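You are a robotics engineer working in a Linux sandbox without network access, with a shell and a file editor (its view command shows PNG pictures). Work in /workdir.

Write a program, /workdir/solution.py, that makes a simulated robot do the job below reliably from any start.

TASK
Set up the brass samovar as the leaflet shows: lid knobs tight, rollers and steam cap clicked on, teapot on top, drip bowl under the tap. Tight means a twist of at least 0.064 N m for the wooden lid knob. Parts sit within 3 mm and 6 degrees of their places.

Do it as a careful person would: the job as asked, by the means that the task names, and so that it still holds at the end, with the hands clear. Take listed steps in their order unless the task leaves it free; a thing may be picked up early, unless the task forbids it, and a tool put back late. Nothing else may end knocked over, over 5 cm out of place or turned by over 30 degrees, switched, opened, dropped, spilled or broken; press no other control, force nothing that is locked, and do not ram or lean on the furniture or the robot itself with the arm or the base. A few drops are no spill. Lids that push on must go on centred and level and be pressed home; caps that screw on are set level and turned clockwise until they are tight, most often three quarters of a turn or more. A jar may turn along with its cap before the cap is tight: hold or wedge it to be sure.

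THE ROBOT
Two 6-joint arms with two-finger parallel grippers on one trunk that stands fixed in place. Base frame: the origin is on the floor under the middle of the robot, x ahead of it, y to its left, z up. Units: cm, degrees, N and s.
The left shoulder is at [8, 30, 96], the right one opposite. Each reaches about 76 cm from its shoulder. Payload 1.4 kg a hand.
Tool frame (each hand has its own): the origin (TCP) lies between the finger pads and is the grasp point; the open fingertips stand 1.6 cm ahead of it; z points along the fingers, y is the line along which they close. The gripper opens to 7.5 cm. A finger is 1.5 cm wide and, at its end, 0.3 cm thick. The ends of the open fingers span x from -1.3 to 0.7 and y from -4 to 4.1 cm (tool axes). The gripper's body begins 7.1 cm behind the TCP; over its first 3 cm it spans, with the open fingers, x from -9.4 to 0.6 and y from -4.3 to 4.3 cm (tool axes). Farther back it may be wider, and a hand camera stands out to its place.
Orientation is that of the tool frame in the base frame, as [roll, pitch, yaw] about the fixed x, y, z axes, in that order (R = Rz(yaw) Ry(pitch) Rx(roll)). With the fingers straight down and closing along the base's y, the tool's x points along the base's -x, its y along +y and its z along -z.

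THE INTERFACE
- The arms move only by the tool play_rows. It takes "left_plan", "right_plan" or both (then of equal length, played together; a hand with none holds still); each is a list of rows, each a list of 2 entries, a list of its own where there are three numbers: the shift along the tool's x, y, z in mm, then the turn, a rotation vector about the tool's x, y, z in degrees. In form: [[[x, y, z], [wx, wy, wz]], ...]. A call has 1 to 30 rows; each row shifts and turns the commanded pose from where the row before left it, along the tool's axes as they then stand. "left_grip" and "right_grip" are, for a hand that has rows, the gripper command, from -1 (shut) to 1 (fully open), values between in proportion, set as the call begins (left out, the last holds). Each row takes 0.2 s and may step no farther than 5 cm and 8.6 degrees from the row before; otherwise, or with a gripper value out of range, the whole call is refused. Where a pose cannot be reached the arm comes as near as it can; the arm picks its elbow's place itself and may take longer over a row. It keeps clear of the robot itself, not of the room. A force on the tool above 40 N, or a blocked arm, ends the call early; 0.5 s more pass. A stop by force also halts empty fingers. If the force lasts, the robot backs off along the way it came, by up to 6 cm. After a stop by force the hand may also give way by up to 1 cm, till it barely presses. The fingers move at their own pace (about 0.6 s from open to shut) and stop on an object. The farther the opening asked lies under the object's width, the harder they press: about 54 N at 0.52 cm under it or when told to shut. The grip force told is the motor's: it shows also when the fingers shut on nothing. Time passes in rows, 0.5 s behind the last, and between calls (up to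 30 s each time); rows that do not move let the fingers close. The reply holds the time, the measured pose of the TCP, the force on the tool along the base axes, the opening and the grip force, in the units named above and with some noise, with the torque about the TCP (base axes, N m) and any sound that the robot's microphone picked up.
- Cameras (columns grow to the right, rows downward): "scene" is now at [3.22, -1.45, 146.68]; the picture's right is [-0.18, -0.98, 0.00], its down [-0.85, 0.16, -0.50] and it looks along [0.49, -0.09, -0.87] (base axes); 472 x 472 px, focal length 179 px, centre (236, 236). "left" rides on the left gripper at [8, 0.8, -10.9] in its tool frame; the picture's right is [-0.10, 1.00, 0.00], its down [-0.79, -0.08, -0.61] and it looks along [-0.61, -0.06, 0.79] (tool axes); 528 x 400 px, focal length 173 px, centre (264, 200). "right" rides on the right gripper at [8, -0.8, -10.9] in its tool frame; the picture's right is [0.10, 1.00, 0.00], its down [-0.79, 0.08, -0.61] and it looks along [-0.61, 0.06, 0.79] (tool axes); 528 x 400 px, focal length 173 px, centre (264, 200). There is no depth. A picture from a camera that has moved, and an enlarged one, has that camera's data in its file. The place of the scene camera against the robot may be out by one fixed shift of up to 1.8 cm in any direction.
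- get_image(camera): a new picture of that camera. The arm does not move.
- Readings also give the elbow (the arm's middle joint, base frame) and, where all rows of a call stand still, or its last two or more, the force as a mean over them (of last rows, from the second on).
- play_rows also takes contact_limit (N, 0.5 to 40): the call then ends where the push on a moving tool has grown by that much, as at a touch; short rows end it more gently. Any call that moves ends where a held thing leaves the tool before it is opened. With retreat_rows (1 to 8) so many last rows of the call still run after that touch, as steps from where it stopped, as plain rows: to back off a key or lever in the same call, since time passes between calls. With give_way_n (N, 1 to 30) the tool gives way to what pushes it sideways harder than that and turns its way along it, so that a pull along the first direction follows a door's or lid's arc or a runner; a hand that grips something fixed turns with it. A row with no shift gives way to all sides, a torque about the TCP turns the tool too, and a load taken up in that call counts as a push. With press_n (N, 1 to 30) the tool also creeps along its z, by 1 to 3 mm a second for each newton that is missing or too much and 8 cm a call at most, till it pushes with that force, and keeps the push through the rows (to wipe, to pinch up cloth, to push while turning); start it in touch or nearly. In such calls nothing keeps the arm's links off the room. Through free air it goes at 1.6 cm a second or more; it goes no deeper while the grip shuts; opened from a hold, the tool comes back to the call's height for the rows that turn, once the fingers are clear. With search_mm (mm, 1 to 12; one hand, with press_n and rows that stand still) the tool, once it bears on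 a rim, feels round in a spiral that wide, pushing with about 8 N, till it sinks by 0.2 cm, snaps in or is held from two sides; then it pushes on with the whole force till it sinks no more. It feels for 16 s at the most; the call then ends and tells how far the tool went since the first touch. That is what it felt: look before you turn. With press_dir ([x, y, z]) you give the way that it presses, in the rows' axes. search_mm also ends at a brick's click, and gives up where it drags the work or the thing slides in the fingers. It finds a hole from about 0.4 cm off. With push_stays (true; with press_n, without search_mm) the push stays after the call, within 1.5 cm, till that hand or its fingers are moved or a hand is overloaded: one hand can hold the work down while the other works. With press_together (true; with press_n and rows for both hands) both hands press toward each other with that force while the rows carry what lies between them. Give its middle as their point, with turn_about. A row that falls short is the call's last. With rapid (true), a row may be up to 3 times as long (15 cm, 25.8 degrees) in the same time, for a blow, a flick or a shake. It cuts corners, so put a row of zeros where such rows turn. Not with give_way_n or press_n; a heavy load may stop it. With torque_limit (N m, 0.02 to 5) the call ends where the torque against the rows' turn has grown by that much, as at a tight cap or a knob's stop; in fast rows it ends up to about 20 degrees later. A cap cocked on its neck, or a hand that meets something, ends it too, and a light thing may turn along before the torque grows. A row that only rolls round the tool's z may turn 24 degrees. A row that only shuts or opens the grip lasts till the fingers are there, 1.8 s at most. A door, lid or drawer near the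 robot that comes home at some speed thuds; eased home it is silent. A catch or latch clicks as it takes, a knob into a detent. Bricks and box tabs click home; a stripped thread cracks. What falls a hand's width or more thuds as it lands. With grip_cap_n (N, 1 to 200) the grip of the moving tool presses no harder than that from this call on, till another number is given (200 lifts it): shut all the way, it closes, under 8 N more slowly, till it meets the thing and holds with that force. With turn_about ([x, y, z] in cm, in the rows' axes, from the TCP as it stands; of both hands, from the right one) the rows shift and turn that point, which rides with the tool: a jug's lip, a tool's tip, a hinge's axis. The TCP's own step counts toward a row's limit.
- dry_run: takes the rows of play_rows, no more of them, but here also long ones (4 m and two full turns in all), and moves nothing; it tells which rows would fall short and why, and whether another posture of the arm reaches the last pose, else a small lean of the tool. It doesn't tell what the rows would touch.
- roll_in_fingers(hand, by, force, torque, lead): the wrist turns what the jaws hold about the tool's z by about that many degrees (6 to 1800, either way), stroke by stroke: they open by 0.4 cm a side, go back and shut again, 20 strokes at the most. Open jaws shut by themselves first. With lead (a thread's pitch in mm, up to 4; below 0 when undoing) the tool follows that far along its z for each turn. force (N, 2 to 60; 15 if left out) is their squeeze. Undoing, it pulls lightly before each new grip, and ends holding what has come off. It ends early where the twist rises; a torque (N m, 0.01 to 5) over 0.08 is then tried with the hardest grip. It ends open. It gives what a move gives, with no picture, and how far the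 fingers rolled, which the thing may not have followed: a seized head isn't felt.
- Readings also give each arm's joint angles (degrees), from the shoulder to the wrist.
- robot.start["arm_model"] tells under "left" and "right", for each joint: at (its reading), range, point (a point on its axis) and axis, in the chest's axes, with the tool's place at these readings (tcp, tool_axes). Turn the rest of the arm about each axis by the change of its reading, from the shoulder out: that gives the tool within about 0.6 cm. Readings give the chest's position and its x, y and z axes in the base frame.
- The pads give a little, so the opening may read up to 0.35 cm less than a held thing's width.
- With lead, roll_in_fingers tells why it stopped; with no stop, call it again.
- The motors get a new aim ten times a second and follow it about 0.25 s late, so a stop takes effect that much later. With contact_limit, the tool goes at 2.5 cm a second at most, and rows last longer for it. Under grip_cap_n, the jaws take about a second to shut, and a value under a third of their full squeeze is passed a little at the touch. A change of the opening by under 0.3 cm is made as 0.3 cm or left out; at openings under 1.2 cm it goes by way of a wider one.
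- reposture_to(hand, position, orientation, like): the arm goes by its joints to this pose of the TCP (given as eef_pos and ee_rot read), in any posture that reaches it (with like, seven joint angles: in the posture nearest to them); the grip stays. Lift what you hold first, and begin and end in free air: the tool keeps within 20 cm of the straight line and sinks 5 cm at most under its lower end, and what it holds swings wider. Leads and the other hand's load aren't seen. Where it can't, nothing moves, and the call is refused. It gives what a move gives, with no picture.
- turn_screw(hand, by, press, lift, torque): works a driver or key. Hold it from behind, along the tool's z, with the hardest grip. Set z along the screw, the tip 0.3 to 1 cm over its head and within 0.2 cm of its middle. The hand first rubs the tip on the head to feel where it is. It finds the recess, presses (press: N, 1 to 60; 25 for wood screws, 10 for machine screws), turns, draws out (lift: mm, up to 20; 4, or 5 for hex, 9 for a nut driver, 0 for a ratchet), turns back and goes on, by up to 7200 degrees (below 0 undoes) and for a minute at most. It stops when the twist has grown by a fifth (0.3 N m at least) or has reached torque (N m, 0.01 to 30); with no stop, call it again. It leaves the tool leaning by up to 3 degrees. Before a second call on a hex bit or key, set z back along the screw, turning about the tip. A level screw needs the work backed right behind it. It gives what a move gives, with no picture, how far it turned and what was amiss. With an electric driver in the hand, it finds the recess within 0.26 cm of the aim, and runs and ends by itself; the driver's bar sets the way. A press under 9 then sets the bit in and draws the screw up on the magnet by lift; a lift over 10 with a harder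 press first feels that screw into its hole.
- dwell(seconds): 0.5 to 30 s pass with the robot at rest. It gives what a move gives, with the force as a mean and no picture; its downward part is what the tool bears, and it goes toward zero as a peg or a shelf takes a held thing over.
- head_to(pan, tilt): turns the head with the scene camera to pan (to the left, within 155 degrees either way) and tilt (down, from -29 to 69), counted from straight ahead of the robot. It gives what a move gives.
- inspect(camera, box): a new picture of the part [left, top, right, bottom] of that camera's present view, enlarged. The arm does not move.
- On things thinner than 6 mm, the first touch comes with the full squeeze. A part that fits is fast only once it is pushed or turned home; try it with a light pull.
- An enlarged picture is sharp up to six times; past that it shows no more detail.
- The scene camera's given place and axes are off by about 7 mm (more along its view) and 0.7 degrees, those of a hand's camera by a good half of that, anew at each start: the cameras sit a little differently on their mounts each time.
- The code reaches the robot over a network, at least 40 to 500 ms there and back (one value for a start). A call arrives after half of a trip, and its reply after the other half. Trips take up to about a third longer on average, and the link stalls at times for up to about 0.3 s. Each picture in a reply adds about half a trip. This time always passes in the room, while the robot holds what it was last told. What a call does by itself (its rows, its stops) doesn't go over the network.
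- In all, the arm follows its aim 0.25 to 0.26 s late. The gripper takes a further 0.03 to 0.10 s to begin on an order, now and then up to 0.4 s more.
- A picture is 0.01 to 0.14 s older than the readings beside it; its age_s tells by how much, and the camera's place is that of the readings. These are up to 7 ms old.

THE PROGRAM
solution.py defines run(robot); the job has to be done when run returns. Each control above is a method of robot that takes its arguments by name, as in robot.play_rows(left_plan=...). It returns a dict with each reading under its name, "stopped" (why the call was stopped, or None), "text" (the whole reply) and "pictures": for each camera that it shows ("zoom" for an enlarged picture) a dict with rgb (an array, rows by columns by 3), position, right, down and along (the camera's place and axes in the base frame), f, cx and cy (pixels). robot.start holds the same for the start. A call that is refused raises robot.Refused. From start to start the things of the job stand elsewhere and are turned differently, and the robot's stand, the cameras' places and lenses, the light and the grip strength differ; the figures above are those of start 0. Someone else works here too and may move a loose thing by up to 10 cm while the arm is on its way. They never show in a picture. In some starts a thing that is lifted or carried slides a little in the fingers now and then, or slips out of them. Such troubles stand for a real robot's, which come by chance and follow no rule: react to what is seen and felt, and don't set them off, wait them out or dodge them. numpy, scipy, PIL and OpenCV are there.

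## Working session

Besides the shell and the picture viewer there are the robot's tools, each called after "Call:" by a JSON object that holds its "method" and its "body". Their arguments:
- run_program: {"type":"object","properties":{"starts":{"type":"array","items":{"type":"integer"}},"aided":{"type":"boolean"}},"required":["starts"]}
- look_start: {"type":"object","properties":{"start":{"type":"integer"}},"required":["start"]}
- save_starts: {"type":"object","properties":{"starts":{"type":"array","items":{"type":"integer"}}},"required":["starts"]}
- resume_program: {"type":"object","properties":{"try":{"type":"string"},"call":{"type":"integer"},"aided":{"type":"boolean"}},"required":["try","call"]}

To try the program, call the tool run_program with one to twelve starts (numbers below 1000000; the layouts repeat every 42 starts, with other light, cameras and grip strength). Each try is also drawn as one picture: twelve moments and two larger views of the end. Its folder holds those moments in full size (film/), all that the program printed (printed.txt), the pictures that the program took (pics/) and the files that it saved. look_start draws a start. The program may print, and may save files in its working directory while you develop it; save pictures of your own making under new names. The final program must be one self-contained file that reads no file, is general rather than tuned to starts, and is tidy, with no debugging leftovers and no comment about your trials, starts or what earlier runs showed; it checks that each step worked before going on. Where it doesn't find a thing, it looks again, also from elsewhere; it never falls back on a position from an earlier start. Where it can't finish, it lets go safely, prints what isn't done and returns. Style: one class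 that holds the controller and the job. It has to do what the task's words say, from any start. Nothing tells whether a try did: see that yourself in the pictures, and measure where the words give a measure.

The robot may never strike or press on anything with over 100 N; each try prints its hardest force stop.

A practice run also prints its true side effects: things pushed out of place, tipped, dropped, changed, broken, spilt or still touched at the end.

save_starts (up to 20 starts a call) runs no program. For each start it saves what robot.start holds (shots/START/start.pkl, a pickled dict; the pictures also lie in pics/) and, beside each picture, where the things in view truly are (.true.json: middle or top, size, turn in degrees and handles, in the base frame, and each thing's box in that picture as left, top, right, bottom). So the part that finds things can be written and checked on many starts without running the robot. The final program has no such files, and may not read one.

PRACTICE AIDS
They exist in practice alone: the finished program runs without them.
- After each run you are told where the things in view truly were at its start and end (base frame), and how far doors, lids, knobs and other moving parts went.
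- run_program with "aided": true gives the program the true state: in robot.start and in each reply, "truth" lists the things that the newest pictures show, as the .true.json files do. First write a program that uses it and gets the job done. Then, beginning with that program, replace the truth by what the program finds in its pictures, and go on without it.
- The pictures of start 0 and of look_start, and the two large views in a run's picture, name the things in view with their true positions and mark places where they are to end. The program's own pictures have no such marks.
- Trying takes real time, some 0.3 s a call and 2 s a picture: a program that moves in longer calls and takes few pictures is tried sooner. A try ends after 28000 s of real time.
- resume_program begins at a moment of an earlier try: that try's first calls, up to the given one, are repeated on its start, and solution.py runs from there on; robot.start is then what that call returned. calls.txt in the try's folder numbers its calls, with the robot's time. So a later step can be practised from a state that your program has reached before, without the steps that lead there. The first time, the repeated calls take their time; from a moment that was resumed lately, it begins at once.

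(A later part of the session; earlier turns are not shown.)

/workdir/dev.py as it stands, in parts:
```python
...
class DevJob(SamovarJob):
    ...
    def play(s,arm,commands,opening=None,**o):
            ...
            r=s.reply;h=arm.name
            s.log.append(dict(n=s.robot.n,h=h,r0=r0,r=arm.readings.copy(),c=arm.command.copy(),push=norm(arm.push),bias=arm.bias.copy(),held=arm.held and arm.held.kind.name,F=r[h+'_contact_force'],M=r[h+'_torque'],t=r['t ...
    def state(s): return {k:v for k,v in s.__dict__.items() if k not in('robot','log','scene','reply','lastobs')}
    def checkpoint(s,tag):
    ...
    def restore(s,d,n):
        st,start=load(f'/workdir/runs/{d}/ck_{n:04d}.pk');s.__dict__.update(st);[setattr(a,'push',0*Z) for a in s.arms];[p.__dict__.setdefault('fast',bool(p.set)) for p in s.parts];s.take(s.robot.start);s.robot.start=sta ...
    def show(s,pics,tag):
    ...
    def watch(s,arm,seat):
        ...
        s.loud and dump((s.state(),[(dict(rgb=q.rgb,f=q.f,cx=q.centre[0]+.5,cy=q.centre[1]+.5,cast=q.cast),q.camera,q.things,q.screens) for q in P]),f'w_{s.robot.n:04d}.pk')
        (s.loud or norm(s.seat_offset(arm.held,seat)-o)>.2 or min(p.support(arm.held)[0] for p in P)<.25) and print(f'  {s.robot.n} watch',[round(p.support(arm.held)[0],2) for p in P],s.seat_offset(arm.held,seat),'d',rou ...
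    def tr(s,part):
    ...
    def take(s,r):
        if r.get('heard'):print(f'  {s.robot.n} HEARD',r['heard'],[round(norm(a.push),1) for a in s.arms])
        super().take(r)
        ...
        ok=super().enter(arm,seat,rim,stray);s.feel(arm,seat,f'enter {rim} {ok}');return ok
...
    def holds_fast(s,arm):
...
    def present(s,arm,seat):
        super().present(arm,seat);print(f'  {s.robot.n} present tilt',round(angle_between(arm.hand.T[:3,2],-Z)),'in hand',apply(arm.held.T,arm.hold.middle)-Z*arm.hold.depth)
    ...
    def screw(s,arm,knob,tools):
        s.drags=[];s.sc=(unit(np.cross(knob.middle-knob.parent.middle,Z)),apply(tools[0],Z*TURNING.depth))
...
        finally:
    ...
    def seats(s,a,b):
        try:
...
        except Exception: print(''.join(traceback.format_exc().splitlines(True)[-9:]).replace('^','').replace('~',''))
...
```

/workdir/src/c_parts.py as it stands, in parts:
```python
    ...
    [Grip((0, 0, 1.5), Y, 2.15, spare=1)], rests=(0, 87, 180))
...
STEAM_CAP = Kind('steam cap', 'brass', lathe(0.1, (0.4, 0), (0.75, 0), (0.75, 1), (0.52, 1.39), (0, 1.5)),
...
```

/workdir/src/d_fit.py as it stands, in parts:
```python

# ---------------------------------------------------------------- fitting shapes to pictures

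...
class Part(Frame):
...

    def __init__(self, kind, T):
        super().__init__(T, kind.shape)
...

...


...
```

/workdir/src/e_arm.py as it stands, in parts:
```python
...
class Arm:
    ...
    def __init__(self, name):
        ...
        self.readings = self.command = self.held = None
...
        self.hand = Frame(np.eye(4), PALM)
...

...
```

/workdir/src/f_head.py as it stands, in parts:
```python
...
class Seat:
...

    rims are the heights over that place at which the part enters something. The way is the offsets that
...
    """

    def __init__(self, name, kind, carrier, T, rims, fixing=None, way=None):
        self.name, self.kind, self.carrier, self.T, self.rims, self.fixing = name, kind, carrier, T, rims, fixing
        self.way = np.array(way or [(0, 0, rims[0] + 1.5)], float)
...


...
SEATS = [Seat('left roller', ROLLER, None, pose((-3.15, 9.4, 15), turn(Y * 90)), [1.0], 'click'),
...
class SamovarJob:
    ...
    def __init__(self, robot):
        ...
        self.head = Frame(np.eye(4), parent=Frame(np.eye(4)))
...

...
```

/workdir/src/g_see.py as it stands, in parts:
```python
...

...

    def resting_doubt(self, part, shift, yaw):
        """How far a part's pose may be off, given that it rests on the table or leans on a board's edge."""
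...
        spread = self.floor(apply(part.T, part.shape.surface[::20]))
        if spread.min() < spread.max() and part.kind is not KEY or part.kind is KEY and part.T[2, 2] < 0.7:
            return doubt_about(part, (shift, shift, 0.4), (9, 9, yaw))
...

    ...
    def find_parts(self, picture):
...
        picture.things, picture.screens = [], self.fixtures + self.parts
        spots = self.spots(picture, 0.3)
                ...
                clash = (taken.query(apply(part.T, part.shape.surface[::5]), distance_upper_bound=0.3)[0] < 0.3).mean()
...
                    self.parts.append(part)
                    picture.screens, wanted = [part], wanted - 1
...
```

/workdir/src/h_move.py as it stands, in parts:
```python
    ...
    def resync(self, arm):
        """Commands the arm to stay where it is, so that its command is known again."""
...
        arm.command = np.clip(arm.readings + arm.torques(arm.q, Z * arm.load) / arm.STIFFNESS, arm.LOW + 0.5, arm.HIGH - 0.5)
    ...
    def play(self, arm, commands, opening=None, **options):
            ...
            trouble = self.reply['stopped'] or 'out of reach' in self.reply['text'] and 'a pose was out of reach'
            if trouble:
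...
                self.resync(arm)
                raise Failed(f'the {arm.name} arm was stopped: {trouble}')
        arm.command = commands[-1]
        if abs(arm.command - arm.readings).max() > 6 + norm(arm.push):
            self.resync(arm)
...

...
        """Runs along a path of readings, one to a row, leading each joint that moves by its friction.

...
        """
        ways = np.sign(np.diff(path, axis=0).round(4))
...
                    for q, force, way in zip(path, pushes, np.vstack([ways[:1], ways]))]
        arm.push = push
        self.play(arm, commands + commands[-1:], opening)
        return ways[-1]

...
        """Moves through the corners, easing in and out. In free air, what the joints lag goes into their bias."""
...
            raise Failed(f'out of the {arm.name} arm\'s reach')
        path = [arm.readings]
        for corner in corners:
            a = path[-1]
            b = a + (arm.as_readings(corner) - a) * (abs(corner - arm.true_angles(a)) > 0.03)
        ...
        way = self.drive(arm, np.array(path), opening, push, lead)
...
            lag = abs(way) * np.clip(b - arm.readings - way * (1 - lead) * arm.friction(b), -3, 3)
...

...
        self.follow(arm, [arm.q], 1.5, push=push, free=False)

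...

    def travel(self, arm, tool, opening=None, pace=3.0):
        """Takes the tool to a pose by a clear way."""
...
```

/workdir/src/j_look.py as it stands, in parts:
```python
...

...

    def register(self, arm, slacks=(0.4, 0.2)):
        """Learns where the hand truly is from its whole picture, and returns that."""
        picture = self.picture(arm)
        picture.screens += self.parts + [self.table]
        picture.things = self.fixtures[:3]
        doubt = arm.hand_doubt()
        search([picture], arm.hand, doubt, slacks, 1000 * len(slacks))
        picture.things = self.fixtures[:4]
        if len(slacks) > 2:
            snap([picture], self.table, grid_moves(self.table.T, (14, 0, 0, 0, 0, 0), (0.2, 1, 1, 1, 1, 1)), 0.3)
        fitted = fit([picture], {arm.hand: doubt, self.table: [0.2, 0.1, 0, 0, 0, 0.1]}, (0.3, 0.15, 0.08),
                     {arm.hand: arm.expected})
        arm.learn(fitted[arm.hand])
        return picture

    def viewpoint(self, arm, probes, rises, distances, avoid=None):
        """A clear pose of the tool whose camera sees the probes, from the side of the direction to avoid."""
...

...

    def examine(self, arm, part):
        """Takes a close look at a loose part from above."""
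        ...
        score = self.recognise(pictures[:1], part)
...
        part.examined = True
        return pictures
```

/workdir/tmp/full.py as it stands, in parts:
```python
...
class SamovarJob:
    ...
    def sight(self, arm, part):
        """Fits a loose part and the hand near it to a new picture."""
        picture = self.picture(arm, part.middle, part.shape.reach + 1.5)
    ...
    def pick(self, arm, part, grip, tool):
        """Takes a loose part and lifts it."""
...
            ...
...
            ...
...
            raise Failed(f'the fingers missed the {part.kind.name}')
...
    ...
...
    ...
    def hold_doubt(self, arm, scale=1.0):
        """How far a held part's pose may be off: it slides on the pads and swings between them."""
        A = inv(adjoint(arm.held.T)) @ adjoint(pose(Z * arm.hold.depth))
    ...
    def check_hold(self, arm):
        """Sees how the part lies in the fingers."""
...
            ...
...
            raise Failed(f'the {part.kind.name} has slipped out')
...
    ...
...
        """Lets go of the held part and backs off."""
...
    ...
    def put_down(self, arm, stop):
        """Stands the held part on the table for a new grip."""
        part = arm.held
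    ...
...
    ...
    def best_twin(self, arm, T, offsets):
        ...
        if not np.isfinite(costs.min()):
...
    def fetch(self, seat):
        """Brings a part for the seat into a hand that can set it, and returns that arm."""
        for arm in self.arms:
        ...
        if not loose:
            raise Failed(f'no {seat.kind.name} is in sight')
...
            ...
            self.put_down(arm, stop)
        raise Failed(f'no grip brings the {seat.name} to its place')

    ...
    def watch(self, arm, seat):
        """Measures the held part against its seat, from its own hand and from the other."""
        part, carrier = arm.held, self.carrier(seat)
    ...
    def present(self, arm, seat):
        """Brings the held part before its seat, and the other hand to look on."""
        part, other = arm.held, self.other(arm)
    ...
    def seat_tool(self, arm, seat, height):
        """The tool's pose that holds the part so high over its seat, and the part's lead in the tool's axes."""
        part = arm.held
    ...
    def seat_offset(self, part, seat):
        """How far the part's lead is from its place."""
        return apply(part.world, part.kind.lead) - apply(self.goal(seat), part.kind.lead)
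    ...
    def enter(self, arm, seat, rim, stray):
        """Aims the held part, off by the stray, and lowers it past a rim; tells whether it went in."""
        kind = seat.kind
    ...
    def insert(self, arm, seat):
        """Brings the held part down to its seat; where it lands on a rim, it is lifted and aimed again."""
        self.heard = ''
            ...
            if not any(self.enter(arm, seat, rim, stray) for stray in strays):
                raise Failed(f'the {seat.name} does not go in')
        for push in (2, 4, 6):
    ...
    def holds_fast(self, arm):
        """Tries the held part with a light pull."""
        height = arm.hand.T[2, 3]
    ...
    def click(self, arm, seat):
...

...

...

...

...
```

```bash
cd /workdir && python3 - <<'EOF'
p='src/c_parts.py';s=open(p).read()
s=s.replace("TURNING = Grip((0, 0, 1.75), Y, 2.15, 0.6, 1)","TURNING = Grip((0, 0, 1.7), Y, 2.15, 0.85, 0.65)")
open(p,'w').write(s)

p='src/d_fit.py';s=open(p).read()
s=s.replace('''    """A part of the job: loose, held (a hand is its parent) or set in its place."""

    def __init__(self, kind, T):
        super().__init__(T, kind.shape)
        self.kind, self.set, self.held, self.examined = kind, False, False, False
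''','''    """A part of the job: loose, held (a hand is its parent) or set on a seat."""

    def __init__(self, kind, T):
        super().__init__(T, kind.shape)
        self.kind, self.set, self.held, self.examined, self.fast = kind, None, False, False, False

    def attach(self, parent):
        self.T, self.parent = self.world if parent is None else inv(parent.world) @ self.world, parent
''')
open(p,'w').write(s)

p='src/e_arm.py';s=open(p).read()
s=s.replace("self.load, self.push, self.bias = 0.0, 0.0, np.zeros(6)","self.load, self.push, self.bias = 0.0, np.zeros(3), np.zeros(6)")
open(p,'w').write(s)

p='src/h_move.py';s=open(p).read()
s=s.replace("arm.push, arm.bias = 0.0, np.zeros(6)","arm.push, arm.bias = np.zeros(3), np.zeros(6)")
s=s.replace("""            if trouble:
                self.resync(arm)
""","""            if trouble:
                if arm.held and 'left the tool' in trouble:
                    self.lose(arm)
                self.resync(arm)
""")
s=s.replace("> 6 + arm.push:","> 6 + norm(arm.push):")
s=s.replace('''    def drive(self, arm, path, opening=None, push=0.0, lead=1.0, **options):
        """Runs along a path of readings, one to a row, leading each joint that moves by its friction.

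        The command also bears the load and, growing or fading over the first rows, a push downward in N.
        """
        ways = np.sign(np.diff(path, axis=0).round(4))
        pushes = np.interp(np.arange(len(path)), (0, 3), (arm.push, push))
        commands = [q + arm.bias + arm.torques(q, Z * (arm.load - force)) / arm.STIFFNESS + way * lead * arm.friction(q)
                    for q, force, way in zip(path, pushes, np.vstack([ways[:1], ways]))]
        arm.push = push
        self.play(arm, commands + commands[-1:], opening, **options)
        return ways[-1]

    def follow(self, arm, corners, pace=3.0, opening=None, push=0.0, lead=1.0, free=True):
''','''    def drive(self, arm, path, opening=None, push=0 * Z, lead=1.0):
        """Runs along a path of readings, one to a row, leading each joint that moves by its friction.

        The command also bears the load and, growing or fading over the first rows, a push (a vector in N).
        """
        ways = np.sign(np.diff(path, axis=0).round(4))
        pushes = arm.push + np.outer(np.minimum(np.arange(len(path)) / min(3, len(ways)), 1), push - arm.push)
        commands = [q + arm.bias + arm.torques(q, Z * arm.load + force) / arm.STIFFNESS + way * lead * arm.friction(q)
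                    for q, force, way in zip(path, pushes, np.vstack([ways[:1], ways]))]
        arm.push = push
        self.play(arm, commands + commands[-1:], opening)
        return ways[-1]

    def follow(self, arm, corners, pace=3.0, opening=None, push=0 * Z, lead=1.0, free=True):
''')
s=s.replace("        if free and not push:","        if free and not push.any():")
s=s.replace('''        path = [arm.readings]
        for corner in corners:
''','''        if np.isnan(corners).any():
            raise Failed(f'out of the {arm.name} arm\\'s reach')
        path = [arm.readings]
        for corner in corners:
''')
s=s.replace('''    def travel(self''','''    def bear(self, arm, push=0 * Z):
        """Stays in place and pushes with this force."""
        self.follow(arm, [arm.q], 1.5, push=push, free=False)

    def back_off(self, arm, *shifts):
        """Moves the hand away by the shifts, or by as much of them as is in reach."""
        for share in (1, 0.7, 0.4):
            for pull in (0, 0.5, 1):
                inward = pull * unit((arm.shoulder - arm.hand.T[:3, 3]) * [1, 1, 0])
                corners = np.array([arm.reach(shifted(arm.hand.T, share * shift + inward)) for shift in shifts])
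                if arm.room(corners).min() > 1:
                    return self.follow(arm, corners, 1.5)
        raise Failed(f'the {arm.name} hand cannot back off')

    def travel(self''')
open(p,'w').write(s)

p='src/j_look.py';s=open(p).read()
a=s.index('    def register(self');b=s.index('    def viewpoint(self')
s=s[:a]+'''    def track_samovar(self):
        """Finds by the head how far the samovar has slid, which it does easily."""
        picture, start = self.picture(None, self.samovar.middle, 15), self.samovar.T
        picture.things, picture.screens = [self.samovar], picture.screens + self.parts
        if picture.support(self.samovar)[1] > 250:
            search([picture], self.samovar, [0.4, 0.4, 0, 0, 0, 1.5], (0.3, 0.15), 600)
            fit([picture], {self.samovar: [0.3, 0.3, 0, 0, 0, 1]}, (0.15, 0.1, 0.06), {self.samovar: start})
            if picture.support(self.samovar)[0] < 0.35:
                self.samovar.T = start
                raise Failed('the samovar is not where it was')

    def register(self, arm, slacks=(0.4, 0.2)):
        """Learns where the hand truly is from its whole picture, and returns that."""
        picture = self.picture(arm)
        picture.screens += self.parts + [self.table]
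        picture.things = self.fixtures[:3]
        doubt = arm.hand_doubt()
        search([picture], arm.hand, doubt, slacks, 1000 * len(slacks))
        picture.things = self.fixtures[:4]
        if len(slacks) > 2:
            snap([picture], self.table, grid_moves(self.table.T, (14, 0, 0, 0, 0, 0), (0.2, 1, 1, 1, 1, 1)), 0.3)
        fitted = fit([picture], {arm.hand: doubt, self.table: [0.2, 0.1, 0, 0, 0, 0.1]}, (0.3, 0.15, 0.08),
                     {arm.hand: arm.expected})
        arm.learn(fitted[arm.hand])
        return picture

'''+s[b:]
s=s.replace('''        if score < 0.25:
            raise Failed(f'the {part.kind.name} is not where it was')
''','''        if score < 0.3:
            self.refute(part)
''')
s=s.replace('''    def examine(self''','''    def refute(self, part):
        self.parts.remove(part)
        self.refuted.append(part)
        raise Failed(f'the {part.kind.name} is not where it seemed')

    def examine(self''')
open(p,'w').write(s)

p='src/f_head.py';s=open(p).read()
s=s.replace("LIFT, HOVER, TIGHT_DRAG = 4.0, 0.6, 0.75","LIFT, HOVER, TIGHT_DRAG = 4.0, 0.6, 1.0")
s=s.replace("self.fixtures, self.boards, self.parts, self.casts, self.heard = [], [], [], {}, ''","self.fixtures, self.boards, self.parts, self.refuted, self.casts, self.heard = [], [], [], [], {}, ''")
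open(p,'w').write(s)

p='src/g_see.py';s=open(p).read()
s=s.replace('''        spread = self.floor(apply(part.T, part.shape.surface[::20]))
''','''        if self.aloft(part):
            return doubt_about(part, (shift, shift, shift), (4, 4, yaw))
        spread = self.floor(apply(part.T, part.shape.surface[::20]))
''')
s=s.replace('''    def resting_doubt(self''','''    def aloft(self, part):
        return part.middle[2] > TABLE_HEIGHT + 7

    def resting_doubt(self''')
s=s.replace('''        """Finds the loose parts afresh, the larger ones first."""
        self.parts = [part for part in self.parts if part.set or part.parent]
''','''        """Looks for the parts that are missing, the larger ones first."""
''')
s=s.replace('''                if wanted and score > 0.3 and clash < 0.1:
''','''                doubted = any(other.kind is kind and norm(other.middle - part.middle) < 1 for other in self.refuted)
                if wanted and score > 0.3 + 0.2 * doubted and clash < 0.1:
''')
open(p,'w').write(s)
EOF
cat > src/k_job.py <<'EOF'

    # ------------------------------------------------------------ handling parts

    def sight(self, arm, part):
        """Fits a loose part and the hand near it to a new picture."""
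        picture = self.picture(arm, part.middle, part.shape.reach + 1.5)
        view, start = picture.cut(part.middle, 2 * part.shape.reach + 3, [part]), part.T
        search([view], part, self.resting_doubt(part, 0.25, 3), (0.15, 0.08), 800)
        if view.score(part) < 0.3 and not self.aloft(part):
            self.recognise([picture], part)
            start = part.T
        self.observe([picture], {part: self.resting_doubt(part, 0.3, 4)}, (0.12, 0.08, 0.05), {part: start})
        if view.score(part) < 0.22:
            self.refute(part)
        return picture

    def pick(self, arm, part, grip, tool):
        """Takes a loose part and lifts it."""
        hold, planned = inv(part.T) @ tool, part.T
        self.park(self.other(arm))
        self.travel(arm, shifted(tool, LIFT * Z), grip.opening)
        self.register(arm)
        for height in (2, 0.1):
            self.sight(arm, part)
            if not part.kind.period:
                part.T = min(part.T @ part.kind.twins, key=lambda T: norm(rotvec(T @ inv(planned))))
            if norm(apply(part.T, grip.middle) - apply(planned, grip.middle)) > 1.5 or norm(rotvec(part.T @ inv(planned))) > 20:
                raise Failed(f'the {part.kind.name} has moved')
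            self.follow(arm, [arm.reach(shifted(part.T @ hold, height * Z))], 0.8)
        self.settle(arm, part.T @ hold, within=0.18)
        self.grip(arm, 0)
        if abs(arm.width - grip.width) > 0.5 or arm.width < 0.05:
            self.grip(arm, grip.opening)
            self.parts.remove(part)
            raise Failed(f'the fingers missed the {part.kind.name}')
        part.attach(arm.hand)
        part.T[1, 3] -= apply(part.T, grip.middle)[1]
        part.held, arm.held, arm.load, arm.hold, arm.grasp = True, part, part.kind.weight, grip, part.T
        self.back_off(arm, LIFT * Z)
        self.check_hold(arm)

    def lose(self, arm):
        """Takes note that the held part has slipped out."""
        self.parts.remove(arm.held)
        arm.held, arm.load = None, 0.0

    def hold_doubt(self, arm, scale=1.0):
        """How far a held part's pose may be off: it slides on the pads and swings between them."""
        A = inv(adjoint(arm.held.T)) @ adjoint(pose(Z * arm.hold.depth))
        return A @ np.diag((scale * np.array([0.2, 0.06, 0.2, 3, 5, 3])) ** 2) @ A.T

    def check_hold(self, arm):
        """Sees how the part lies in the fingers."""
        part, found = arm.held, []
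        if arm.width < 0.05:
            self.lose(arm)
            raise Failed(f'the {part.kind.name} has slipped out')
        view = self.picture(arm, part.middle, part.shape.reach + 1).cut(part.middle, 2 * part.shape.reach + 3, [part])
        for scale in (1, 2.5):
            part.T = arm.grasp
            search([view], part, self.hold_doubt(arm, scale), (0.2, 0.12, 0.06), int(1500 * scale))
            fit([view], {part: self.hold_doubt(arm, scale)}, (0.1, 0.05), {part: arm.grasp})
            found.append((view.score(part) - 0.06 * scale, part.T))
            if found[0][0] > 0.35:
                break
        part.T = max(found, key=first)[1]
        return view

    def release(self, arm, *away):
        """Lets go of the held part and backs off."""
        part, arm.load = arm.held, 0.0
        self.bear(arm)
        part.attach(None)
        part.held, arm.held = False, None
        self.grip(arm, arm.hold.opening)
        self.back_off(arm, *away)

    def put_down(self, arm, stop):
        """Stands the held part on the table for a new grip."""
        part = arm.held
        stop = self.best_twin(arm, stop, [LIFT * Z])
        self.travel(arm, shifted(stop, LIFT * Z) @ inv(part.T))
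        self.register(arm)
        self.check_hold(arm)
        tip = apply(part.T, part.shape.middle)
        self.settle(arm, shifted(stop, 0.6 * Z) @ inv(part.T), tip)
        self.lower(arm, shifted(stop, -0.15 * Z) @ inv(part.T), tip)
        self.release(arm, LIFT * Z)
        part.T = shifted(stop, (part.middle - apply(stop, part.shape.middle)) * [1, 1, 0])
        self.sight(arm, part)

    def twin_costs(self, arm, T, offsets):
        """The cost of bringing what the arm holds to each of the poses that look like T."""
        tools = T @ arm.held.kind.twins @ inv(arm.held.T)
        costs = self.reach_costs(arm, tools, np.full(len(tools), arm.hold.opening), offsets, self.obstacles(), 0.3)
        return costs + 0.5 * (1 + tools[:, 2, 2]) + tools[:, 2, 1] ** 2

    def best_twin(self, arm, T, offsets):
        costs = self.twin_costs(arm, T, offsets)
        if not np.isfinite(costs.min()):
            raise Failed(f'the {arm.held.kind.name} lies badly in the fingers')
        return T @ arm.held.kind.twins[costs.argmin()]

    def fetch(self, seat):
        """Brings a part for the seat into a hand that can set it, and returns that arm."""
        for arm in self.arms:
            if arm.held and arm.held.kind is seat.kind:
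                return arm
        loose = [part for part in self.parts if part.kind is seat.kind and not part.set]
        if not loose:
            raise Failed(f'no {seat.kind.name} is in sight')
        loose = [part for part in loose if self.aloft(part)] or loose
        (cost, arm, grip, tool, stop), part = min(((self.plan(part, seat), part) for part in loose), key=lambda p: p[0][0])
        if not part.examined:
            self.park(self.other(arm))
            self.examine(arm, part)
        for _ in range(4):
            cost, arm, grip, tool, stop = self.plan(part, seat)
            if not np.isfinite(cost):
                break
            self.pick(arm, part, grip, tool)
            if stop is None:
                return arm
            self.put_down(arm, stop)
        raise Failed(f'no grip brings the {seat.name} to its place')

    # ------------------------------------------------------------ setting parts

    def watch(self, arm, seat):
        """Measures the held part against its seat, from its own hand and from the other."""
        part, carrier = arm.held, self.carrier(seat)
        focus = (part.middle + apply(self.goal(seat), part.shape.middle)) / 2
        pictures = self.views(focus, part.shape.reach + 2.5)
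        free = {part: self.hold_doubt(arm, 0.7)}
        if carrier is not self.samovar:
            free[carrier] = [0.05, 0.05, 0.03, 0.3, 0.3, 1]
        self.observe(pictures, free)
        arm.grasp = part.T
        return pictures

    def present(self, arm, seat):
        """Brings the held part before its seat, and the other hand to look on."""
        part, other = arm.held, self.other(arm)
        way = seat.way @ self.samovar.T[:3, :3].T
        goal = self.best_twin(arm, self.goal(seat), way)
        self.travel(arm, shifted(goal, way[0]) @ inv(part.T))
        self.register(arm)
        self.check_hold(arm)
        probes = apply(part.world, part.shape.surface[::20])
        probes = np.vstack([probes, probes - way[0] + seat.rims[-1] / 2 * Z])
        self.travel(other, self.viewpoint(other, probes, (8, 42), (20, 32), part.middle - arm.camera.world[:3, 3]), pace=4)
        self.register(other)
        arm.twin = inv(self.goal(seat)) @ goal
        self.watch(arm, seat)

    def seat_tool(self, arm, seat, height):
        """The tool's pose that holds the part so high over its seat, and the part's lead in the tool's axes."""
        part = arm.held
        return shifted(self.goal(seat) @ arm.twin, height * Z) @ inv(part.T), apply(part.T, part.kind.lead)

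    def seat_offset(self, part, seat):
        """How far the part's lead is from its place."""
        return apply(part.world, part.kind.lead) - apply(self.goal(seat), part.kind.lead)

    def snapped(self):
        return 'snap' in self.heard or 'click' in self.heard

    def enter(self, arm, seat, rim, stray):
        """Aims the held part, off by the stray, and lowers it past a rim; tells whether it went in."""
        kind = seat.kind
        leeway = (10, 2, 0.4) if kind.reversible else (1.2, 1.2, 1.2 if kind.period else 10)
        self.settle(arm, *self.seat_tool(arm, seat, rim + HOVER), 0.35)
        for _ in range(3):
            self.watch(arm, seat)
            tool, tip = self.seat_tool(arm, seat, rim)
            if not self.aim(arm, shifted(tool, stray), tip, leeway):
                break
        height = max(rim - 1, 0)
        self.lower(arm, *self.seat_tool(arm, seat, height))
        return self.snapped() or self.seat_offset(arm.held, seat)[2] < max(height, seat.proud) + 0.25

    def insert(self, arm, seat):
        """Brings the held part down to its seat; where it lands on a rim, it is lifted and aimed again."""
        self.heard = ''
        for offset in seat.way[1:] @ self.samovar.T[:3, :3].T:
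            self.follow(arm, [arm.reach(shifted(self.seat_tool(arm, seat, 0)[0], offset))], 1)
        for rim in seat.rims:
            strays = (0.03 * k * turn(Z * 137 * k)[0] for k in range(8))
            if not any(self.enter(arm, seat, rim, stray) for stray in strays):
                raise Failed(f'the {seat.name} does not go in')
        for push in (2, 4, 6):
            if push == 2 or self.seat_offset(arm.held, seat)[2] > seat.proud + 0.15:
                self.follow(arm, [arm.reach(self.seat_tool(arm, seat, 0)[0])], 0.7, push=-push * Z, lead=0.5, free=False)
        self.bear(arm, -0.5 * Z)
        self.watch(arm, seat)

    def holds_fast(self, arm):
        """Tries the held part with a light pull."""
        height = arm.hand.T[2, 3]
        self.follow(arm, [arm.q - np.eye(6)[1] * 0.9], 0.5, lead=1.3, free=False)
        rise = arm.hand.T[2, 3] - height
        self.follow(arm, [arm.q + np.eye(6)[1] * 1.1 * rise], 0.5, free=False)
        return rise < 0.4

    def click(self, arm, seat):
        """Presses the held part ever harder until it catches. The push leans to the samovar's foot, lest that tip."""
        way = unit((self.samovar.T[:3, 3] - arm.held.middle) * [0.5, 0.5, 1])
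        try:
            for push in range(4, 33, 2):
                if not self.snapped():
                    self.bear(arm, push * way)
        except Failed:
            if not arm.held:
                raise
        self.bear(arm)
        if not self.snapped() and not self.holds_fast(arm):
            raise Failed(f'the {seat.name} does not click')

    def misfit(self, part, seat):
        """How far a part is off its seat: sideways and upward in cm, in tilt and in turn in degrees."""
        goal, kind = self.goal(seat), part.kind
        tilt = angle_between(part.world[:3, 2], goal[:3, 2])
        yaw = wrap(heading((inv(goal) @ part.world)[:3, 0]), kind.period) if kind.period else 0
        shift = part.middle - apply(goal, part.shape.middle)
        return np.array([norm(shift[:2]), abs(shift[2]), min(tilt, 180 - tilt) if kind.reversible else tilt, abs(yaw)])

    def sits(self, part, seat):
        """Looks at a part that has been let go on its seat, and tells whether it sits right."""
        self.track_samovar()
        pictures = self.views(part.middle, part.shape.reach + 2.5) + [self.picture(None, part.middle, part.shape.reach + 2.5)]
        self.observe(pictures, {part: doubt_about(part, [0.15] * 3, [2, 2, 3])})
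        seen = max(picture.support(part)[0] for picture in pictures) > 0.25
        return seen and (self.misfit(part, seat) < seat.limits).all()

    def set_part(self, seat):
        arm = self.fetch(seat)
        part = arm.held
        self.present(arm, seat)
        self.insert(arm, seat)
        if seat.fixing == 'click':
            self.click(arm, seat)
        self.release(arm, *([LIFT * Z] if len(seat.way) == 1 else [2.5 * Z - X, 2.5 * Z - 6 * X]))
        part.attach(self.carrier(seat))
        part.set, part.fast = seat, seat.fixing != 'screw'
        if not self.sits(part, seat):
            self.unset(part)

    def unset(self, part):
        name, part.set = part.set.name, None
        part.attach(None)
        raise Failed(f'the {name} does not sit right')

    # ------------------------------------------------------------ screwing

    def screw(self, arm, knob, tools):
        """Turns a knob, stroke by stroke, until it is tight.

        The joints' friction hides so small a twist. But a tight knob takes the loose lid along, and with it
        the hand, against the arm's springiness: TIGHT_DRAG of that takes over twice the twist that is asked.
        To and from the lid's axis the knob cannot give, so there the hand's path gives way to it.
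        """
        tip, last = Z * TURNING.depth, len(tools) - 1
        outward, place = unit((knob.middle - knob.parent.middle) * [1, 1, 0]), apply(tools[0], tip)
        onward, give = np.cross(outward, Z), np.zeros(len(tools))

        def arc(steps):
            return np.array([arm.as_readings(arm.reach(shifted(tools[k], give[k] * outward))) for k in steps])

        def opening(steps):
            return TURNING.opening + 0.9 * (abs(tools[steps, :3, 1] @ onward).min() > 0.65)

        self.park(self.other(arm))
        step = int(abs(tools[:, :3, 1] @ onward).argmax())
        self.travel(arm, shifted(tools[step], 2.5 * Z), opening([step]))
        self.register(arm)
        self.follow(arm, [arm.reach(tools[step])], 0.8)
        for stroke in range(28):
            for steps in (np.arange(step, last // 2 - 1, -1), np.arange(min(step, last // 2), -1, -1)):
                if len(steps) > 1:
                    if abs(arm.width - opening(steps)) > 0.3:
                        self.grip(arm, opening(steps))
                    self.drive(arm, arc(steps))
            self.settle(arm, shifted(tools[0], give[0] * outward), tip)
            self.grip(arm, 0, 14 + max(stroke - 14, 0))
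            step = drag = 0
            while abs(arm.width - TURNING.width) < 0.4:
                error = apply(arm.hand.T, tip) - place
                give[step:] += 0.6 * (np.clip(error @ outward, -0.6, 0.6) - give[step])
                drag = error @ onward
                if step == last or drag >= TIGHT_DRAG:
                    break
                steps = np.arange(step, min(step + (4 if drag < 0.45 else 2), last) + 1)
                self.drive(arm, arc(steps), push=-0.7 * Z)
                step = steps[-1]
            if step < last or drag >= TIGHT_DRAG:
                break
        self.bear(arm)
        self.let_go_of_knob(arm)
        return drag

    def let_go_of_knob(self, arm):
        self.grip(arm, TURNING.opening + 0.2)
        self.back_off(arm, 2.5 * Z - 2 * arm.hand.T[:3, 2])

    def lid_turn(self, lid):
        """Measures by how many degrees the lid has turned from its place."""
        self.track_samovar()
        pictures = self.views(lid.middle + Z, 8) + [self.picture(None, lid.middle + Z, 8)]
        self.observe(pictures, {}, (0.2, 0.1))
        snap(pictures, lid, grid_moves(lid.world, (0, 0, 0, 0, 0, 35), (1, 1, 1, 1, 1, 1)), 0.15)
        self.observe(pictures, {lid: [0.05, 0.05, 0.03, 0.3, 0.3, 2]})
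        return heading(lid.T[:3, 0])

    def best_stroke(self, knob):
        (_, tools), arm = max(((self.stroke(arm, knob), arm) for arm in self.arms), key=lambda option: option[0][0])
        if len(tools) < 7:
            raise Failed(f'there is no room to turn the {knob.set.name}')
        return arm, tools

    def straighten(self, knob):
        """Turns the lid back to its place by a knob, between jaws that close along the knob's way."""
        lid, tip = knob.parent, Z * TURNING.depth
        for _ in range(5):
            error, start, turned_lid = self.lid_turn(lid), knob.middle, lid.T
            if abs(error) < 2:
                return
            try:
                lid.T = lid.T @ upright((0, 0, 0), -error)
                arm, tools = self.best_stroke(knob)
                tool = min(tools, key=lambda T: abs(T[:3, 1] @ (knob.middle - lid.middle)))
                near = shifted(tool, start - knob.middle)
            finally:
                straight_lid, lid.T = lid.T, turned_lid
            self.travel(arm, shifted(near, 2.5 * Z), 3.8)
            self.register(arm)
            self.follow(arm, [arm.reach(near), arm.reach(tool)], 0.6)
            self.settle(arm, tool, tip, 0.15)
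            self.grip(arm, 0, 4)
            lid.T = straight_lid
            self.let_go_of_knob(arm)
        raise Failed('the ring lid does not turn to its place')

    def tighten(self, knob):
        """Screws a knob down. It counts as tight once it is seen to have sunk and to have taken the lid along."""
        seat, lid = knob.set, knob.parent
        before = self.lid_turn(lid)
        if abs(before) > 5:
            self.straighten(knob)
            before = heading(lid.T[:3, 0])
        arm, tools = self.best_stroke(knob)
        drag = self.screw(arm, knob, tools)
        knob.T = seat.T
        lid.T = lid.T @ upright((0, 0, 0), -np.degrees(drag / 4.6))
        along = before - self.lid_turn(lid)
        if drag < TIGHT_DRAG or along < 7:
            raise Failed(f'the {seat.name} is not tight yet')
        self.straighten(knob)
        knob.fast = self.sits(knob, seat) and self.seat_offset(knob, seat)[2] < 0.17

    # ------------------------------------------------------------ the job

    def begin(self):
        """Parks the arms, finds what is on the table and learns the errors of arms and cameras."""
        self.take(self.robot.start)
        for arm in self.arms:
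            arm.camera.T = inv(arm.links(arm.readings)[6]) @ camera_pose(self.robot.start['pictures'][arm.name])
            self.resync(arm)
            self.follow(arm, [arm.PARKED], 4, 7.5)
        self.take(self.robot.head_to(pan=0, tilt=56))
        picture = self.mosaic()
        self.find_fixtures(picture)
        for arm in self.arms:
            self.calibrate(arm)
            self.park(arm)
        self.find_parts(picture)

    def seated(self, seat):
        return next((part for part in self.parts if part.set is seat), None)

    def do_step(self, seat):
        if not self.seated(seat):
            self.set_part(seat)
        if not self.seated(seat).fast:
            self.tighten(self.seated(seat))
        if seat.kind is STEAM_CAP:
            self.straighten(self.seated(SEATS[4]))
EOF
python3 - <<'EOF'
p='/workdir/src/f_head.py';s=open(p).read()
s=s.replace('''        self.way = np.array(way or [(0, 0, rims[0] + 1.5)], float)
''','''        self.way = np.array(way or [(0, 0, rims[0] + 1.5)], float)
        self.proud = {'screw': 0.27, 'click': 0.1, None: 0.0}[fixing]
        self.limits = np.array([0.5, 0.5, 12, 1] if fixing else [0.24, 0.24, 4.5, 4])
''')
s=s.replace('''    it passes on coming there.
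''','''    it passes on coming there. A part stands proud until it is fixed. The limits are those of its misfit.
''')
open(p,'w').write(s)
p='/workdir/dev.py';s=open(p).read()
s=s.replace("[round(float(np.max(a.push)),1) for a in s.arms]","[round(norm(a.push),1) for a in s.arms]").replace("push=arm.push,","push=norm(arm.push),")
s=s.replace("round(s.misfit(arm.held,seat)[1],1)","s.misfit(arm.held,seat)[2:].round(1)")
a=s.index("    def verify(s");b=s.index("    def present(s")
s=s[:a]+'''    def sits(s,part,seat):
        ok=super().sits(part,seat);P=s.lastobs;s.show(P,'sits');print(f'  {s.robot.n} sits {ok}',[round(p.support(part)[0],2) for p in P],s.seat_offset(part,seat),s.misfit(part,seat)[2:].round(1),s.tr(part));return ok
    def observe(s,P,*a,**k):
        s.lastobs=P;return super().observe(P,*a,**k)
    def track_samovar(s):
        T=s.samovar.T;super().track_samovar();d=twist(inv(T)@s.samovar.T)[[0,1,5]]
        if norm(d*[1,1,.1])>.12 or s.loud: s.tr(s.parts[0]);print(f'  {s.robot.n} samovar moved',d,'err',twist(inv(s.S)@s.samovar.T)[[0,1,5]] if hasattr(s,'S') else '')
    def holds_fast(s,arm):
        r=super().holds_fast(arm);print(f'  {s.robot.n} pull {r}');return r
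'''+s[b:]
s=s.replace("('robot','log','scene','reply')","('robot','log','scene','reply','lastobs')")
s=s.replace("s.__dict__.update(st);s.take(s.robot.start)","s.__dict__.update(st);[setattr(a,'push',0*Z) for a in s.arms];[p.__dict__.setdefault('fast',bool(p.set)) for p in s.parts];s.take(s.robot.start)")
s=s.replace("        try: super().screw(arm,knob,tools)","        try: return super().screw(arm,knob,tools)")
s=s.replace("for seat in SEATS[a:b]: s.set_part(seat);s.checkpoint(seat.name)","for seat in SEATS[a:b]: s.do_step(seat);s.checkpoint(seat.name)")
open(p,'w').write(s)
EOF
cat > solution.py <<'EOF'
import sys;sys.path.insert(0,'/workdir')
from dev import *
def run(robot):
    J=DevJob(robot);J.restore('019_start0',264)
    for a in J.arms:J.resync(a)
    J.seats(4,12)
EOF
python3 -c "import dv"
```

```text
(no output)
```

Call:
{"method": "resume_program", "body": {"try": "019_start0", "call": 264, "aided": true}}

```text
start 0: the program ran to its end; ended at 713 s after 118 calls; force stops 1, the hardest at 40 N; side effects: samovar knob2 is still touched; picture: runs/029_start0/film.png
truly, at the start (base frame, cm): brass charcoal samovar middle [53.0, -8.0, 84.3], turned -90.0 degrees; brass ring lid middle [50.0, 13.3, 76.2], turned 20.0 degrees; brass tap key middle [62.8, 25.3, 77.0], turned -145.0 degrees; flue cap middle [53.9, -28.4, 76.2], turned 178.0 degrees; brass crown middle [42.7, -30.0, 78.0], turned 178.0 degrees; little blue teapot middle [46.1, -52.2, 77.5], turned -25.0 degrees; little teapot lid middle [37.2, -19.4, 75.9], turned -63.0 degrees; brass drip bowl middle [53.6, -36.2, 76.5], turned 178.0 degrees; wooden lid knob middle [54.7, 30.2, 76.2], turned 116.0 degrees; wooden handle roller middle [43.7, 24.7, 75.8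], turned 90.0 degrees; wooden lid knob middle [35.8, 32.0, 75.2], turned -167.0 degrees; wooden handle roller middle [53.5, 24.7, 75.8], turned 90.0 degrees; small steam cap middle [50.0, -23.1, 75.7], turned 178.0 degrees; striped cutting board middle [48.5, 19.5, 75.3], turned 0.0 degrees; dark green enamel board middle [47.9, -34.8, 74.5], turned 178.0 degrees
truly, at the end (base frame, cm): brass charcoal samovar middle [53.2, -7.4, 84.3], turned -93.0 degrees; brass ring lid middle [56.6, -7.5, 91.8], turned -67.0 degrees; brass tap key middle [46.9, -7.1, 84.6], turned -96.0 degrees; flue cap middle [53.9, -28.4, 76.2], turned 178.0 degrees; brass crown middle [42.7, -30.0, 78.0], turned 178.0 degrees; little blue teapot middle [46.1, -52.2, 77.5], turned -25.0 degrees; little teapot lid middle [37.2, -19.4, 75.9], turned -63.0 degrees; brass drip bowl middle [53.6, -36.2, 76.5], turned 178.0 degrees; wooden handle roller middle [57.1, 1.9, 89.0], turned 87.0 degrees; wooden lid knob middle [54.8, -3.2, 93.1], turned -74.0 degrees; wooden handle roller middle [56.1, -17.0, 89.0], turned -93.0 degrees; small steam cap middle [50.0, -23.1, 75.7], turned 178.0 degrees; striped cutting board middle [48.5, 19.5, 75.3], turned 0.0 degrees; samovar leaflet middle [76.4, 20.0, 87.3], turned -90.0 degrees; dark green enamel board middle [47.9, -34.8, 74.5], turned 178.0 degrees
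truly, parts that move: noodle machine crank turns from 0 (shut) to 360 (open) degrees: 0 at the start, 0 to 0 on the way, 0 at the end
  272 pick lid knob left tilt 45 grip 2.15 1.1
  289 watch [0.63, 0.58] [ 0.25 -0.23  2.08] d 0.36 rot [3.9 0. ] true [ 0.2  4.5 20.9] y90 t4 err [-0.   0.   0.1]
  289 present tilt 49 in hand [ 0.   -0.    0.25]
  304 enter 1.0 True [ 0.12 -0.13  0.12] F [-3.3, 1.9, 2.3] rot [0.5 0. ] bias [ 0.  -0.2 -0.   0.1  0.  -0.1]
  308 watch [0.54, 0.58] [-0.01 -0.02  0.27] d 0.21 rot [0.6 0. ] true [ 0.   4.6 19.1] y88 t0 err [-0.  -0.1  0.1]
  315 sits True [0.45, 0.61, 0.66] [0.   0.04 0.28] [0.5 0. ] true [ 0.   4.6 19.1] y88 t0 err [-0.  -0.   0.1]
  319 lid turn 0.0 true [ 0.   0.  17.8] y-90 t0 err [-0.  -0.1  0. ]
  382 screw left 21 pitch 60 steps 26 free drag [-0.35 -0.05  0.19] z [-1.06  0.28] Mz 0.04 last [[-0.16, 0.03], [-0.05, 0.0], [-0.18, 0.03]]
  File "/workdir/tmp/full.py", line 1095, in drive
    self.play(arm, commands + commands[-1:], opening)
    
  File "/workdir/dev.py", line 32, in play
    try: super().play(arm,commands,opening,**o)
         
  File "/workdir/tmp/full.py", line 1079, in play
    raise Failed(f'the {arm.name} arm was stopped: {trouble}')
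dv.Failed: the left arm was stopped: stopped in row 1 (left hand): the force on the tool passed its limit at 40 N (the readings are from after the stop); the commanded pose is now the measured one
```

```bash
cd /workdir && cat > sl.py <<'EOF'
"""sl.py RUN ck a b: tip in samovar frame"""
from dev import *
run,a,b=sys.argv[1],int(sys.argv[3]),int(sys.argv[4])
L=pickle.load(open(f'runs/{run}/log.pk','rb'))
st,start=load(sys.argv[2]);J=SamovarJob(None);J.__dict__.update(st);S=inv(J.samovar.T)
for l in L:
    if a<=l['n']<=b:
        A=J.arms[l['h']=='right'];T=S@A.place(A.true_angles(l['r']));print(l['n'],l['h'][0],'w%.2f'%l['w'],apply(T,Z*.85),'az%4.0f'%heading(T[:3,2]),'F',l['F'],'c-r',(l['c']-l['r']).round(1))
EOF
python3 sl.py 029_start0 runs/020_start0/ck_0312.pk 320 390
```

```text
320 r w6.91 [-41.05 -45.04  31.63] az -62 F [0.8, 0.0, -1.5] c-r [-0.2 -0.6 -0.6  0.6  0.6 -0.2]
322 l w3.65 [ 0.32  4.53 22.54] az -84 F [-3.7, 1.2, -1.2] c-r [-0.2  1.1 -0.8 -0.  -0.7 -0.4]
324 l w3.65 [ 0.04  4.39 20.24] az -84 F [5.0, -1.7, 0.6] c-r [ 0.1 -1.4  1.1 -0.9  0.5 -0.1]
325 l w2.75 [ 0.04  4.35 20.23] az -84 F [2.4, -0.1, 0.2] c-r [ 0.1 -1.4  1.1 -0.9  0.4 -0.1]
326 l w2.75 [-0.12  4.43 19.53] az -34 F [3.4, -2.4, -0.7] c-r [ 0.2 -1.4  0.5 -0.3  0.5  0.4]
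327 l w2.75 [-0.16  4.54 19.32] az  16 F [-0.4, 2.4, 0.8] c-r [ 0.3  1.2 -1.4  1.1  0.6  0.8]
328 l w2.75 [-0.1   4.62 19.34] az  16 F [-5.8, 5.5, -0.9] c-r [ 0.1  0.8 -0.5  0.2  0.5  0.5]
329 l w2.75 [ 0.01  4.43 19.81] az  16 F [1.7, -1.4, -0.8] c-r [ 0.2 -1.1 -0.1 -0.2  0.3  0.5]
330 l w1.99 [-0.01  4.47 20.03] az  16 F [-1.1, 1.2, -0.1] c-r [ 0.2 -1.1  0.5 -0.9  0.1  0.2]
331 l w1.99 [ 0.15  4.7  19.93] az  -4 F [1.1, -2.0, 1.2] c-r [-0.1 -1.   1.2 -0.1 -1.3 -0.6]
332 l w1.99 [ 0.09  4.71 19.92] az -24 F [2.1, -2.8, 1.3] c-r [-0.1 -0.7  0.6  0.8 -0.5 -0.4]
333 l w1.99 [ 0.07  4.71 19.8 ] az -44 F [-2.2, 1.0, 0.7] c-r [-0.1  1.3 -0.3  1.8 -0.2 -0.5]
334 l w1.99 [ 0.06  4.69 19.82] az -64 F [-3.2, 1.3, 0.6] c-r [-0.2  1.1  0.2  1.1 -0.3 -0.6]
335 l w1.99 [ 0.11  4.69 19.84] az -84 F [-4.0, 0.8, 0.9] c-r [-0.2  1.4 -0.3  1.7  0.  -1. ]
336 l w2.79 [ 0.11  4.68 19.93] az -84 F [2.1, -0.4, 0.3] c-r [-0.2  1.5 -0.3  1.7 -0.  -1. ]
337 l w2.79 [-0.17  4.68 19.58] az -34 F [2.9, -1.9, 0.4] c-r [ 0.2 -1.2  0.4 -0.5  0.5  0.7]
338 l w2.79 [-0.06  4.55 19.29] az  15 F [-2.3, 3.7, -1.0] c-r [ 0.3  1.3 -1.7  1.7  0.6  1.3]
339 l w2.79 [-0.1   4.51 19.28] az  16 F [-1.9, 1.5, -0.3] c-r [ 0.3  0.8 -0.7  0.6  0.7  0.7]
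340 l w2.79 [ 0.1   4.34 20.39] az  15 F [-1.0, 0.2, -0.9] c-r [ 0.3 -0.9  0.1 -0.6  0.5  0.3]
341 l w2.79 [-0.08  4.61 19.41] az  16 F [-0.2, -0.7, 0.8] c-r [ 0.2  1.1 -0.1  0.2  0.   0.2]
342 l w2.08 [ 0.    4.54 18.71] az  16 F [1.3, -1.7, 1.3] c-r [ 0.2  0.5 -0.6  1.1 -0.1  0.3]
343 l w2.04 [-0.17  4.88 18.78] az  -4 F [3.7, -3.5, -1.4] c-r [-0.1 -1.6  0.6 -0.4 -0.4 -0.4]
344 l w2.04 [-0.26  4.93 18.76] az -25 F [5.7, -4.7, -1.0] c-r [-0.2 -1.6  0.5  0.  -0.1 -0.1]
345 l w2.02 [-0.4   5.16 18.6 ] az -44 F [-3.5, 1.2, -0.7] c-r [-0.4  0.8 -1.   0.9 -1.  -0.2]
346 l w2.02 [-0.31  5.23 18.67] az -65 F [-1.0, 0.1, 0.3] c-r [-0.3  0.7 -0.5  0.3 -0.7 -0.1]
347 l w2.02 [ 0.04  5.24 18.64] az -84 F [-4.8, 0.3, -1.7] c-r [-0.4  0.1  0.5  0.1 -1.3  0.1]
348 l w2.81 [-0.    5.16 18.69] az -84 F [-1.4, 1.5, 0.8] c-r [-0.5  0.2  0.5  0.1 -1.3  0.1]
349 l w2.81 [-0.07  4.89 19.66] az -35 F [3.5, -0.8, -0.4] c-r [ 0.3 -1.3  0.6 -0.6  0.8  0.6]
350 l w2.81 [-0.16  4.54 19.56] az  16 F [-3.4, 3.4, -1.1] c-r [ 0.2  1.  -0.7  0.5  0.4  0.8]
351 l w2.06 [-0.06  4.53 19.56] az  16 F [1.1, -2.6, 2.1] c-r [0.2 0.5 0.2 0.1 0.1 0.7]
352 l w2.06 [ 0.02  4.85 19.54] az  -4 F [2.6, -2.8, 0.7] c-r [-0.3 -1.3  1.   0.1 -1.1 -0.3]
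353 l w2.06 [-0.05  4.94 19.5 ] az -24 F [1.7, -2.9, 0.8] c-r [-0.3 -1.1  0.6  0.5 -0.7 -0.4]
354 l w2.06 [-0.19  5.04 19.37] az -44 F [-3.1, 0.6, 1.1] c-r [-0.4  1.1 -0.7  1.5 -0.5 -0.3]
355 l w2.06 [-0.15  5.09 19.4 ] az -65 F [-6.0, 1.5, 0.0] c-r [-0.3  1.  -0.2  0.8 -0.3 -0.2]
356 l w2.06 [-0.04  5.13 19.45] az -85 F [-4.7, 1.1, 0.5] c-r [-0.3  0.8  0.4  0.4 -0.3 -0.1]
357 l w2.75 [-0.1   5.02 19.5 ] az -85 F [-0.1, -0.2, -1.0] c-r [-0.4  0.8  0.4  0.4 -0.4 -0.2]
358 l w2.75 [-0.06  4.92 19.67] az -35 F [4.7, -3.6, 0.0] c-r [ 0.3 -1.3  0.7 -0.7  0.9  0.6]
359 l w2.75 [-0.17  4.57 19.49] az  16 F [-4.5, 5.3, -0.3] c-r [ 0.2  1.1 -0.8  0.5  0.7  0.7]
360 l w2.10 [-0.1   4.53 19.45] az  16 F [0.9, 0.6, 1.2] c-r [ 0.2  0.8 -0.5  0.6  0.3  0.8]
361 l w2.10 [ 0.02  4.89 19.48] az  -4 F [2.6, -3.7, 0.7] c-r [-0.2 -1.4  1.1 -0.1 -0.8 -0.3]
362 l w2.10 [-0.07  4.98 19.4 ] az -24 F [3.2, -2.9, 0.5] c-r [-0.3 -1.2  0.7  0.3 -0.5 -0.1]
363 l w2.10 [-0.15  4.98 19.29] az -44 F [-2.8, 0.7, -0.4] c-r [-0.5  0.8 -0.1  1.  -0.6 -0.2]
364 l w2.10 [-0.13  4.99 19.32] az -64 F [-3.6, 0.5, -0.3] c-r [-0.5  0.9 -0.3  1.  -0.6 -0.2]
365 l w2.10 [-0.09  5.   19.35] az -84 F [-3.4, 0.0, -0.3] c-r [-0.4  1.2 -0.7  1.3 -0.5 -0.3]
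366 l w2.79 [-0.1   4.92 19.39] az -84 F [0.0, -0.1, 0.4] c-r [-0.5  1.3 -0.7  1.4 -0.5 -0.4]
367 l w2.79 [-0.11  4.9  19.6 ] az -35 F [3.6, -1.1, 0.1] c-r [ 0.2 -1.3  0.4 -0.2  0.8  0.6]
368 l w2.79 [-0.3   4.58 19.49] az  15 F [-2.4, 3.7, -0.3] c-r [ 0.1  1.9 -2.6  2.   0.6  1.3]
369 l w2.79 [-0.05  4.7  19.52] az  16 F [-3.2, 3.6, -1.0] c-r [-0.1  0.9 -0.7  0.5  0.4  0.5]
370 l w2.08 [ 0.06  4.75 19.57] az  16 F [1.8, -3.0, 3.3] c-r [-0.1  0.7 -0.4  0.5  0.1  0.7]
371 l w2.08 [-0.11  4.94 19.58] az  -5 F [2.8, -3.4, 0.4] c-r [-0.3 -1.1  0.6  0.3 -0.5  0. ]
372 l w2.06 [-0.14  4.97 19.54] az -25 F [1.4, -2.5, -0.6] c-r [-0.4 -1.1  0.7  0.2 -0.5 -0.4]
373 l w2.06 [-0.2   4.98 19.45] az -45 F [-3.1, 0.8, -0.6] c-r [-0.3  0.9 -0.1  0.7 -0.2 -0.2]
374 l w2.06 [-0.2   5.01 19.44] az -65 F [-3.2, 1.0, -0.1] c-r [-0.3  1.  -0.2  0.6 -0.2 -0.3]
375 l w2.06 [-0.09  5.05 19.48] az -84 F [-2.7, 1.1, 0.2] c-r [-0.3  1.1 -0.3  0.8 -0.4 -0.4]
376 l w2.75 [-0.19  5.17 19.14] az -85 F [-4.6, 1.3, -0.2] c-r [-0.2  0.2  1.  -0.9 -0.2 -0. ]
377 l w2.75 [-0.17  4.91 19.68] az -35 F [2.0, -1.0, 0.1] c-r [ 0.1 -1.3  0.6 -0.7  0.6  0.6]
378 l w2.75 [-0.12  4.62 19.47] az  15 F [-0.2, 1.5, -0.8] c-r [ 0.2  1.4 -1.7  1.7  0.9  1.2]
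379 l w2.06 [-0.32  4.73 19.37] az  16 F [-2.9, 3.1, 0.6] c-r [ 0.1  1.1 -1.2  0.5  0.3  0.9]
380 l w2.06 [-0.22  5.06 19.07] az  -4 F [2.5, -3.0, -0.1] c-r [-0.2 -1.5  0.9 -0.6 -0.4 -0.3]
382 l w1.95 [-0.52  4.84 18.85] az  -5 F [-0.3, 0.7, 0.3] c-r [-0.   0.  -0.   0.   0.1  0. ]
```

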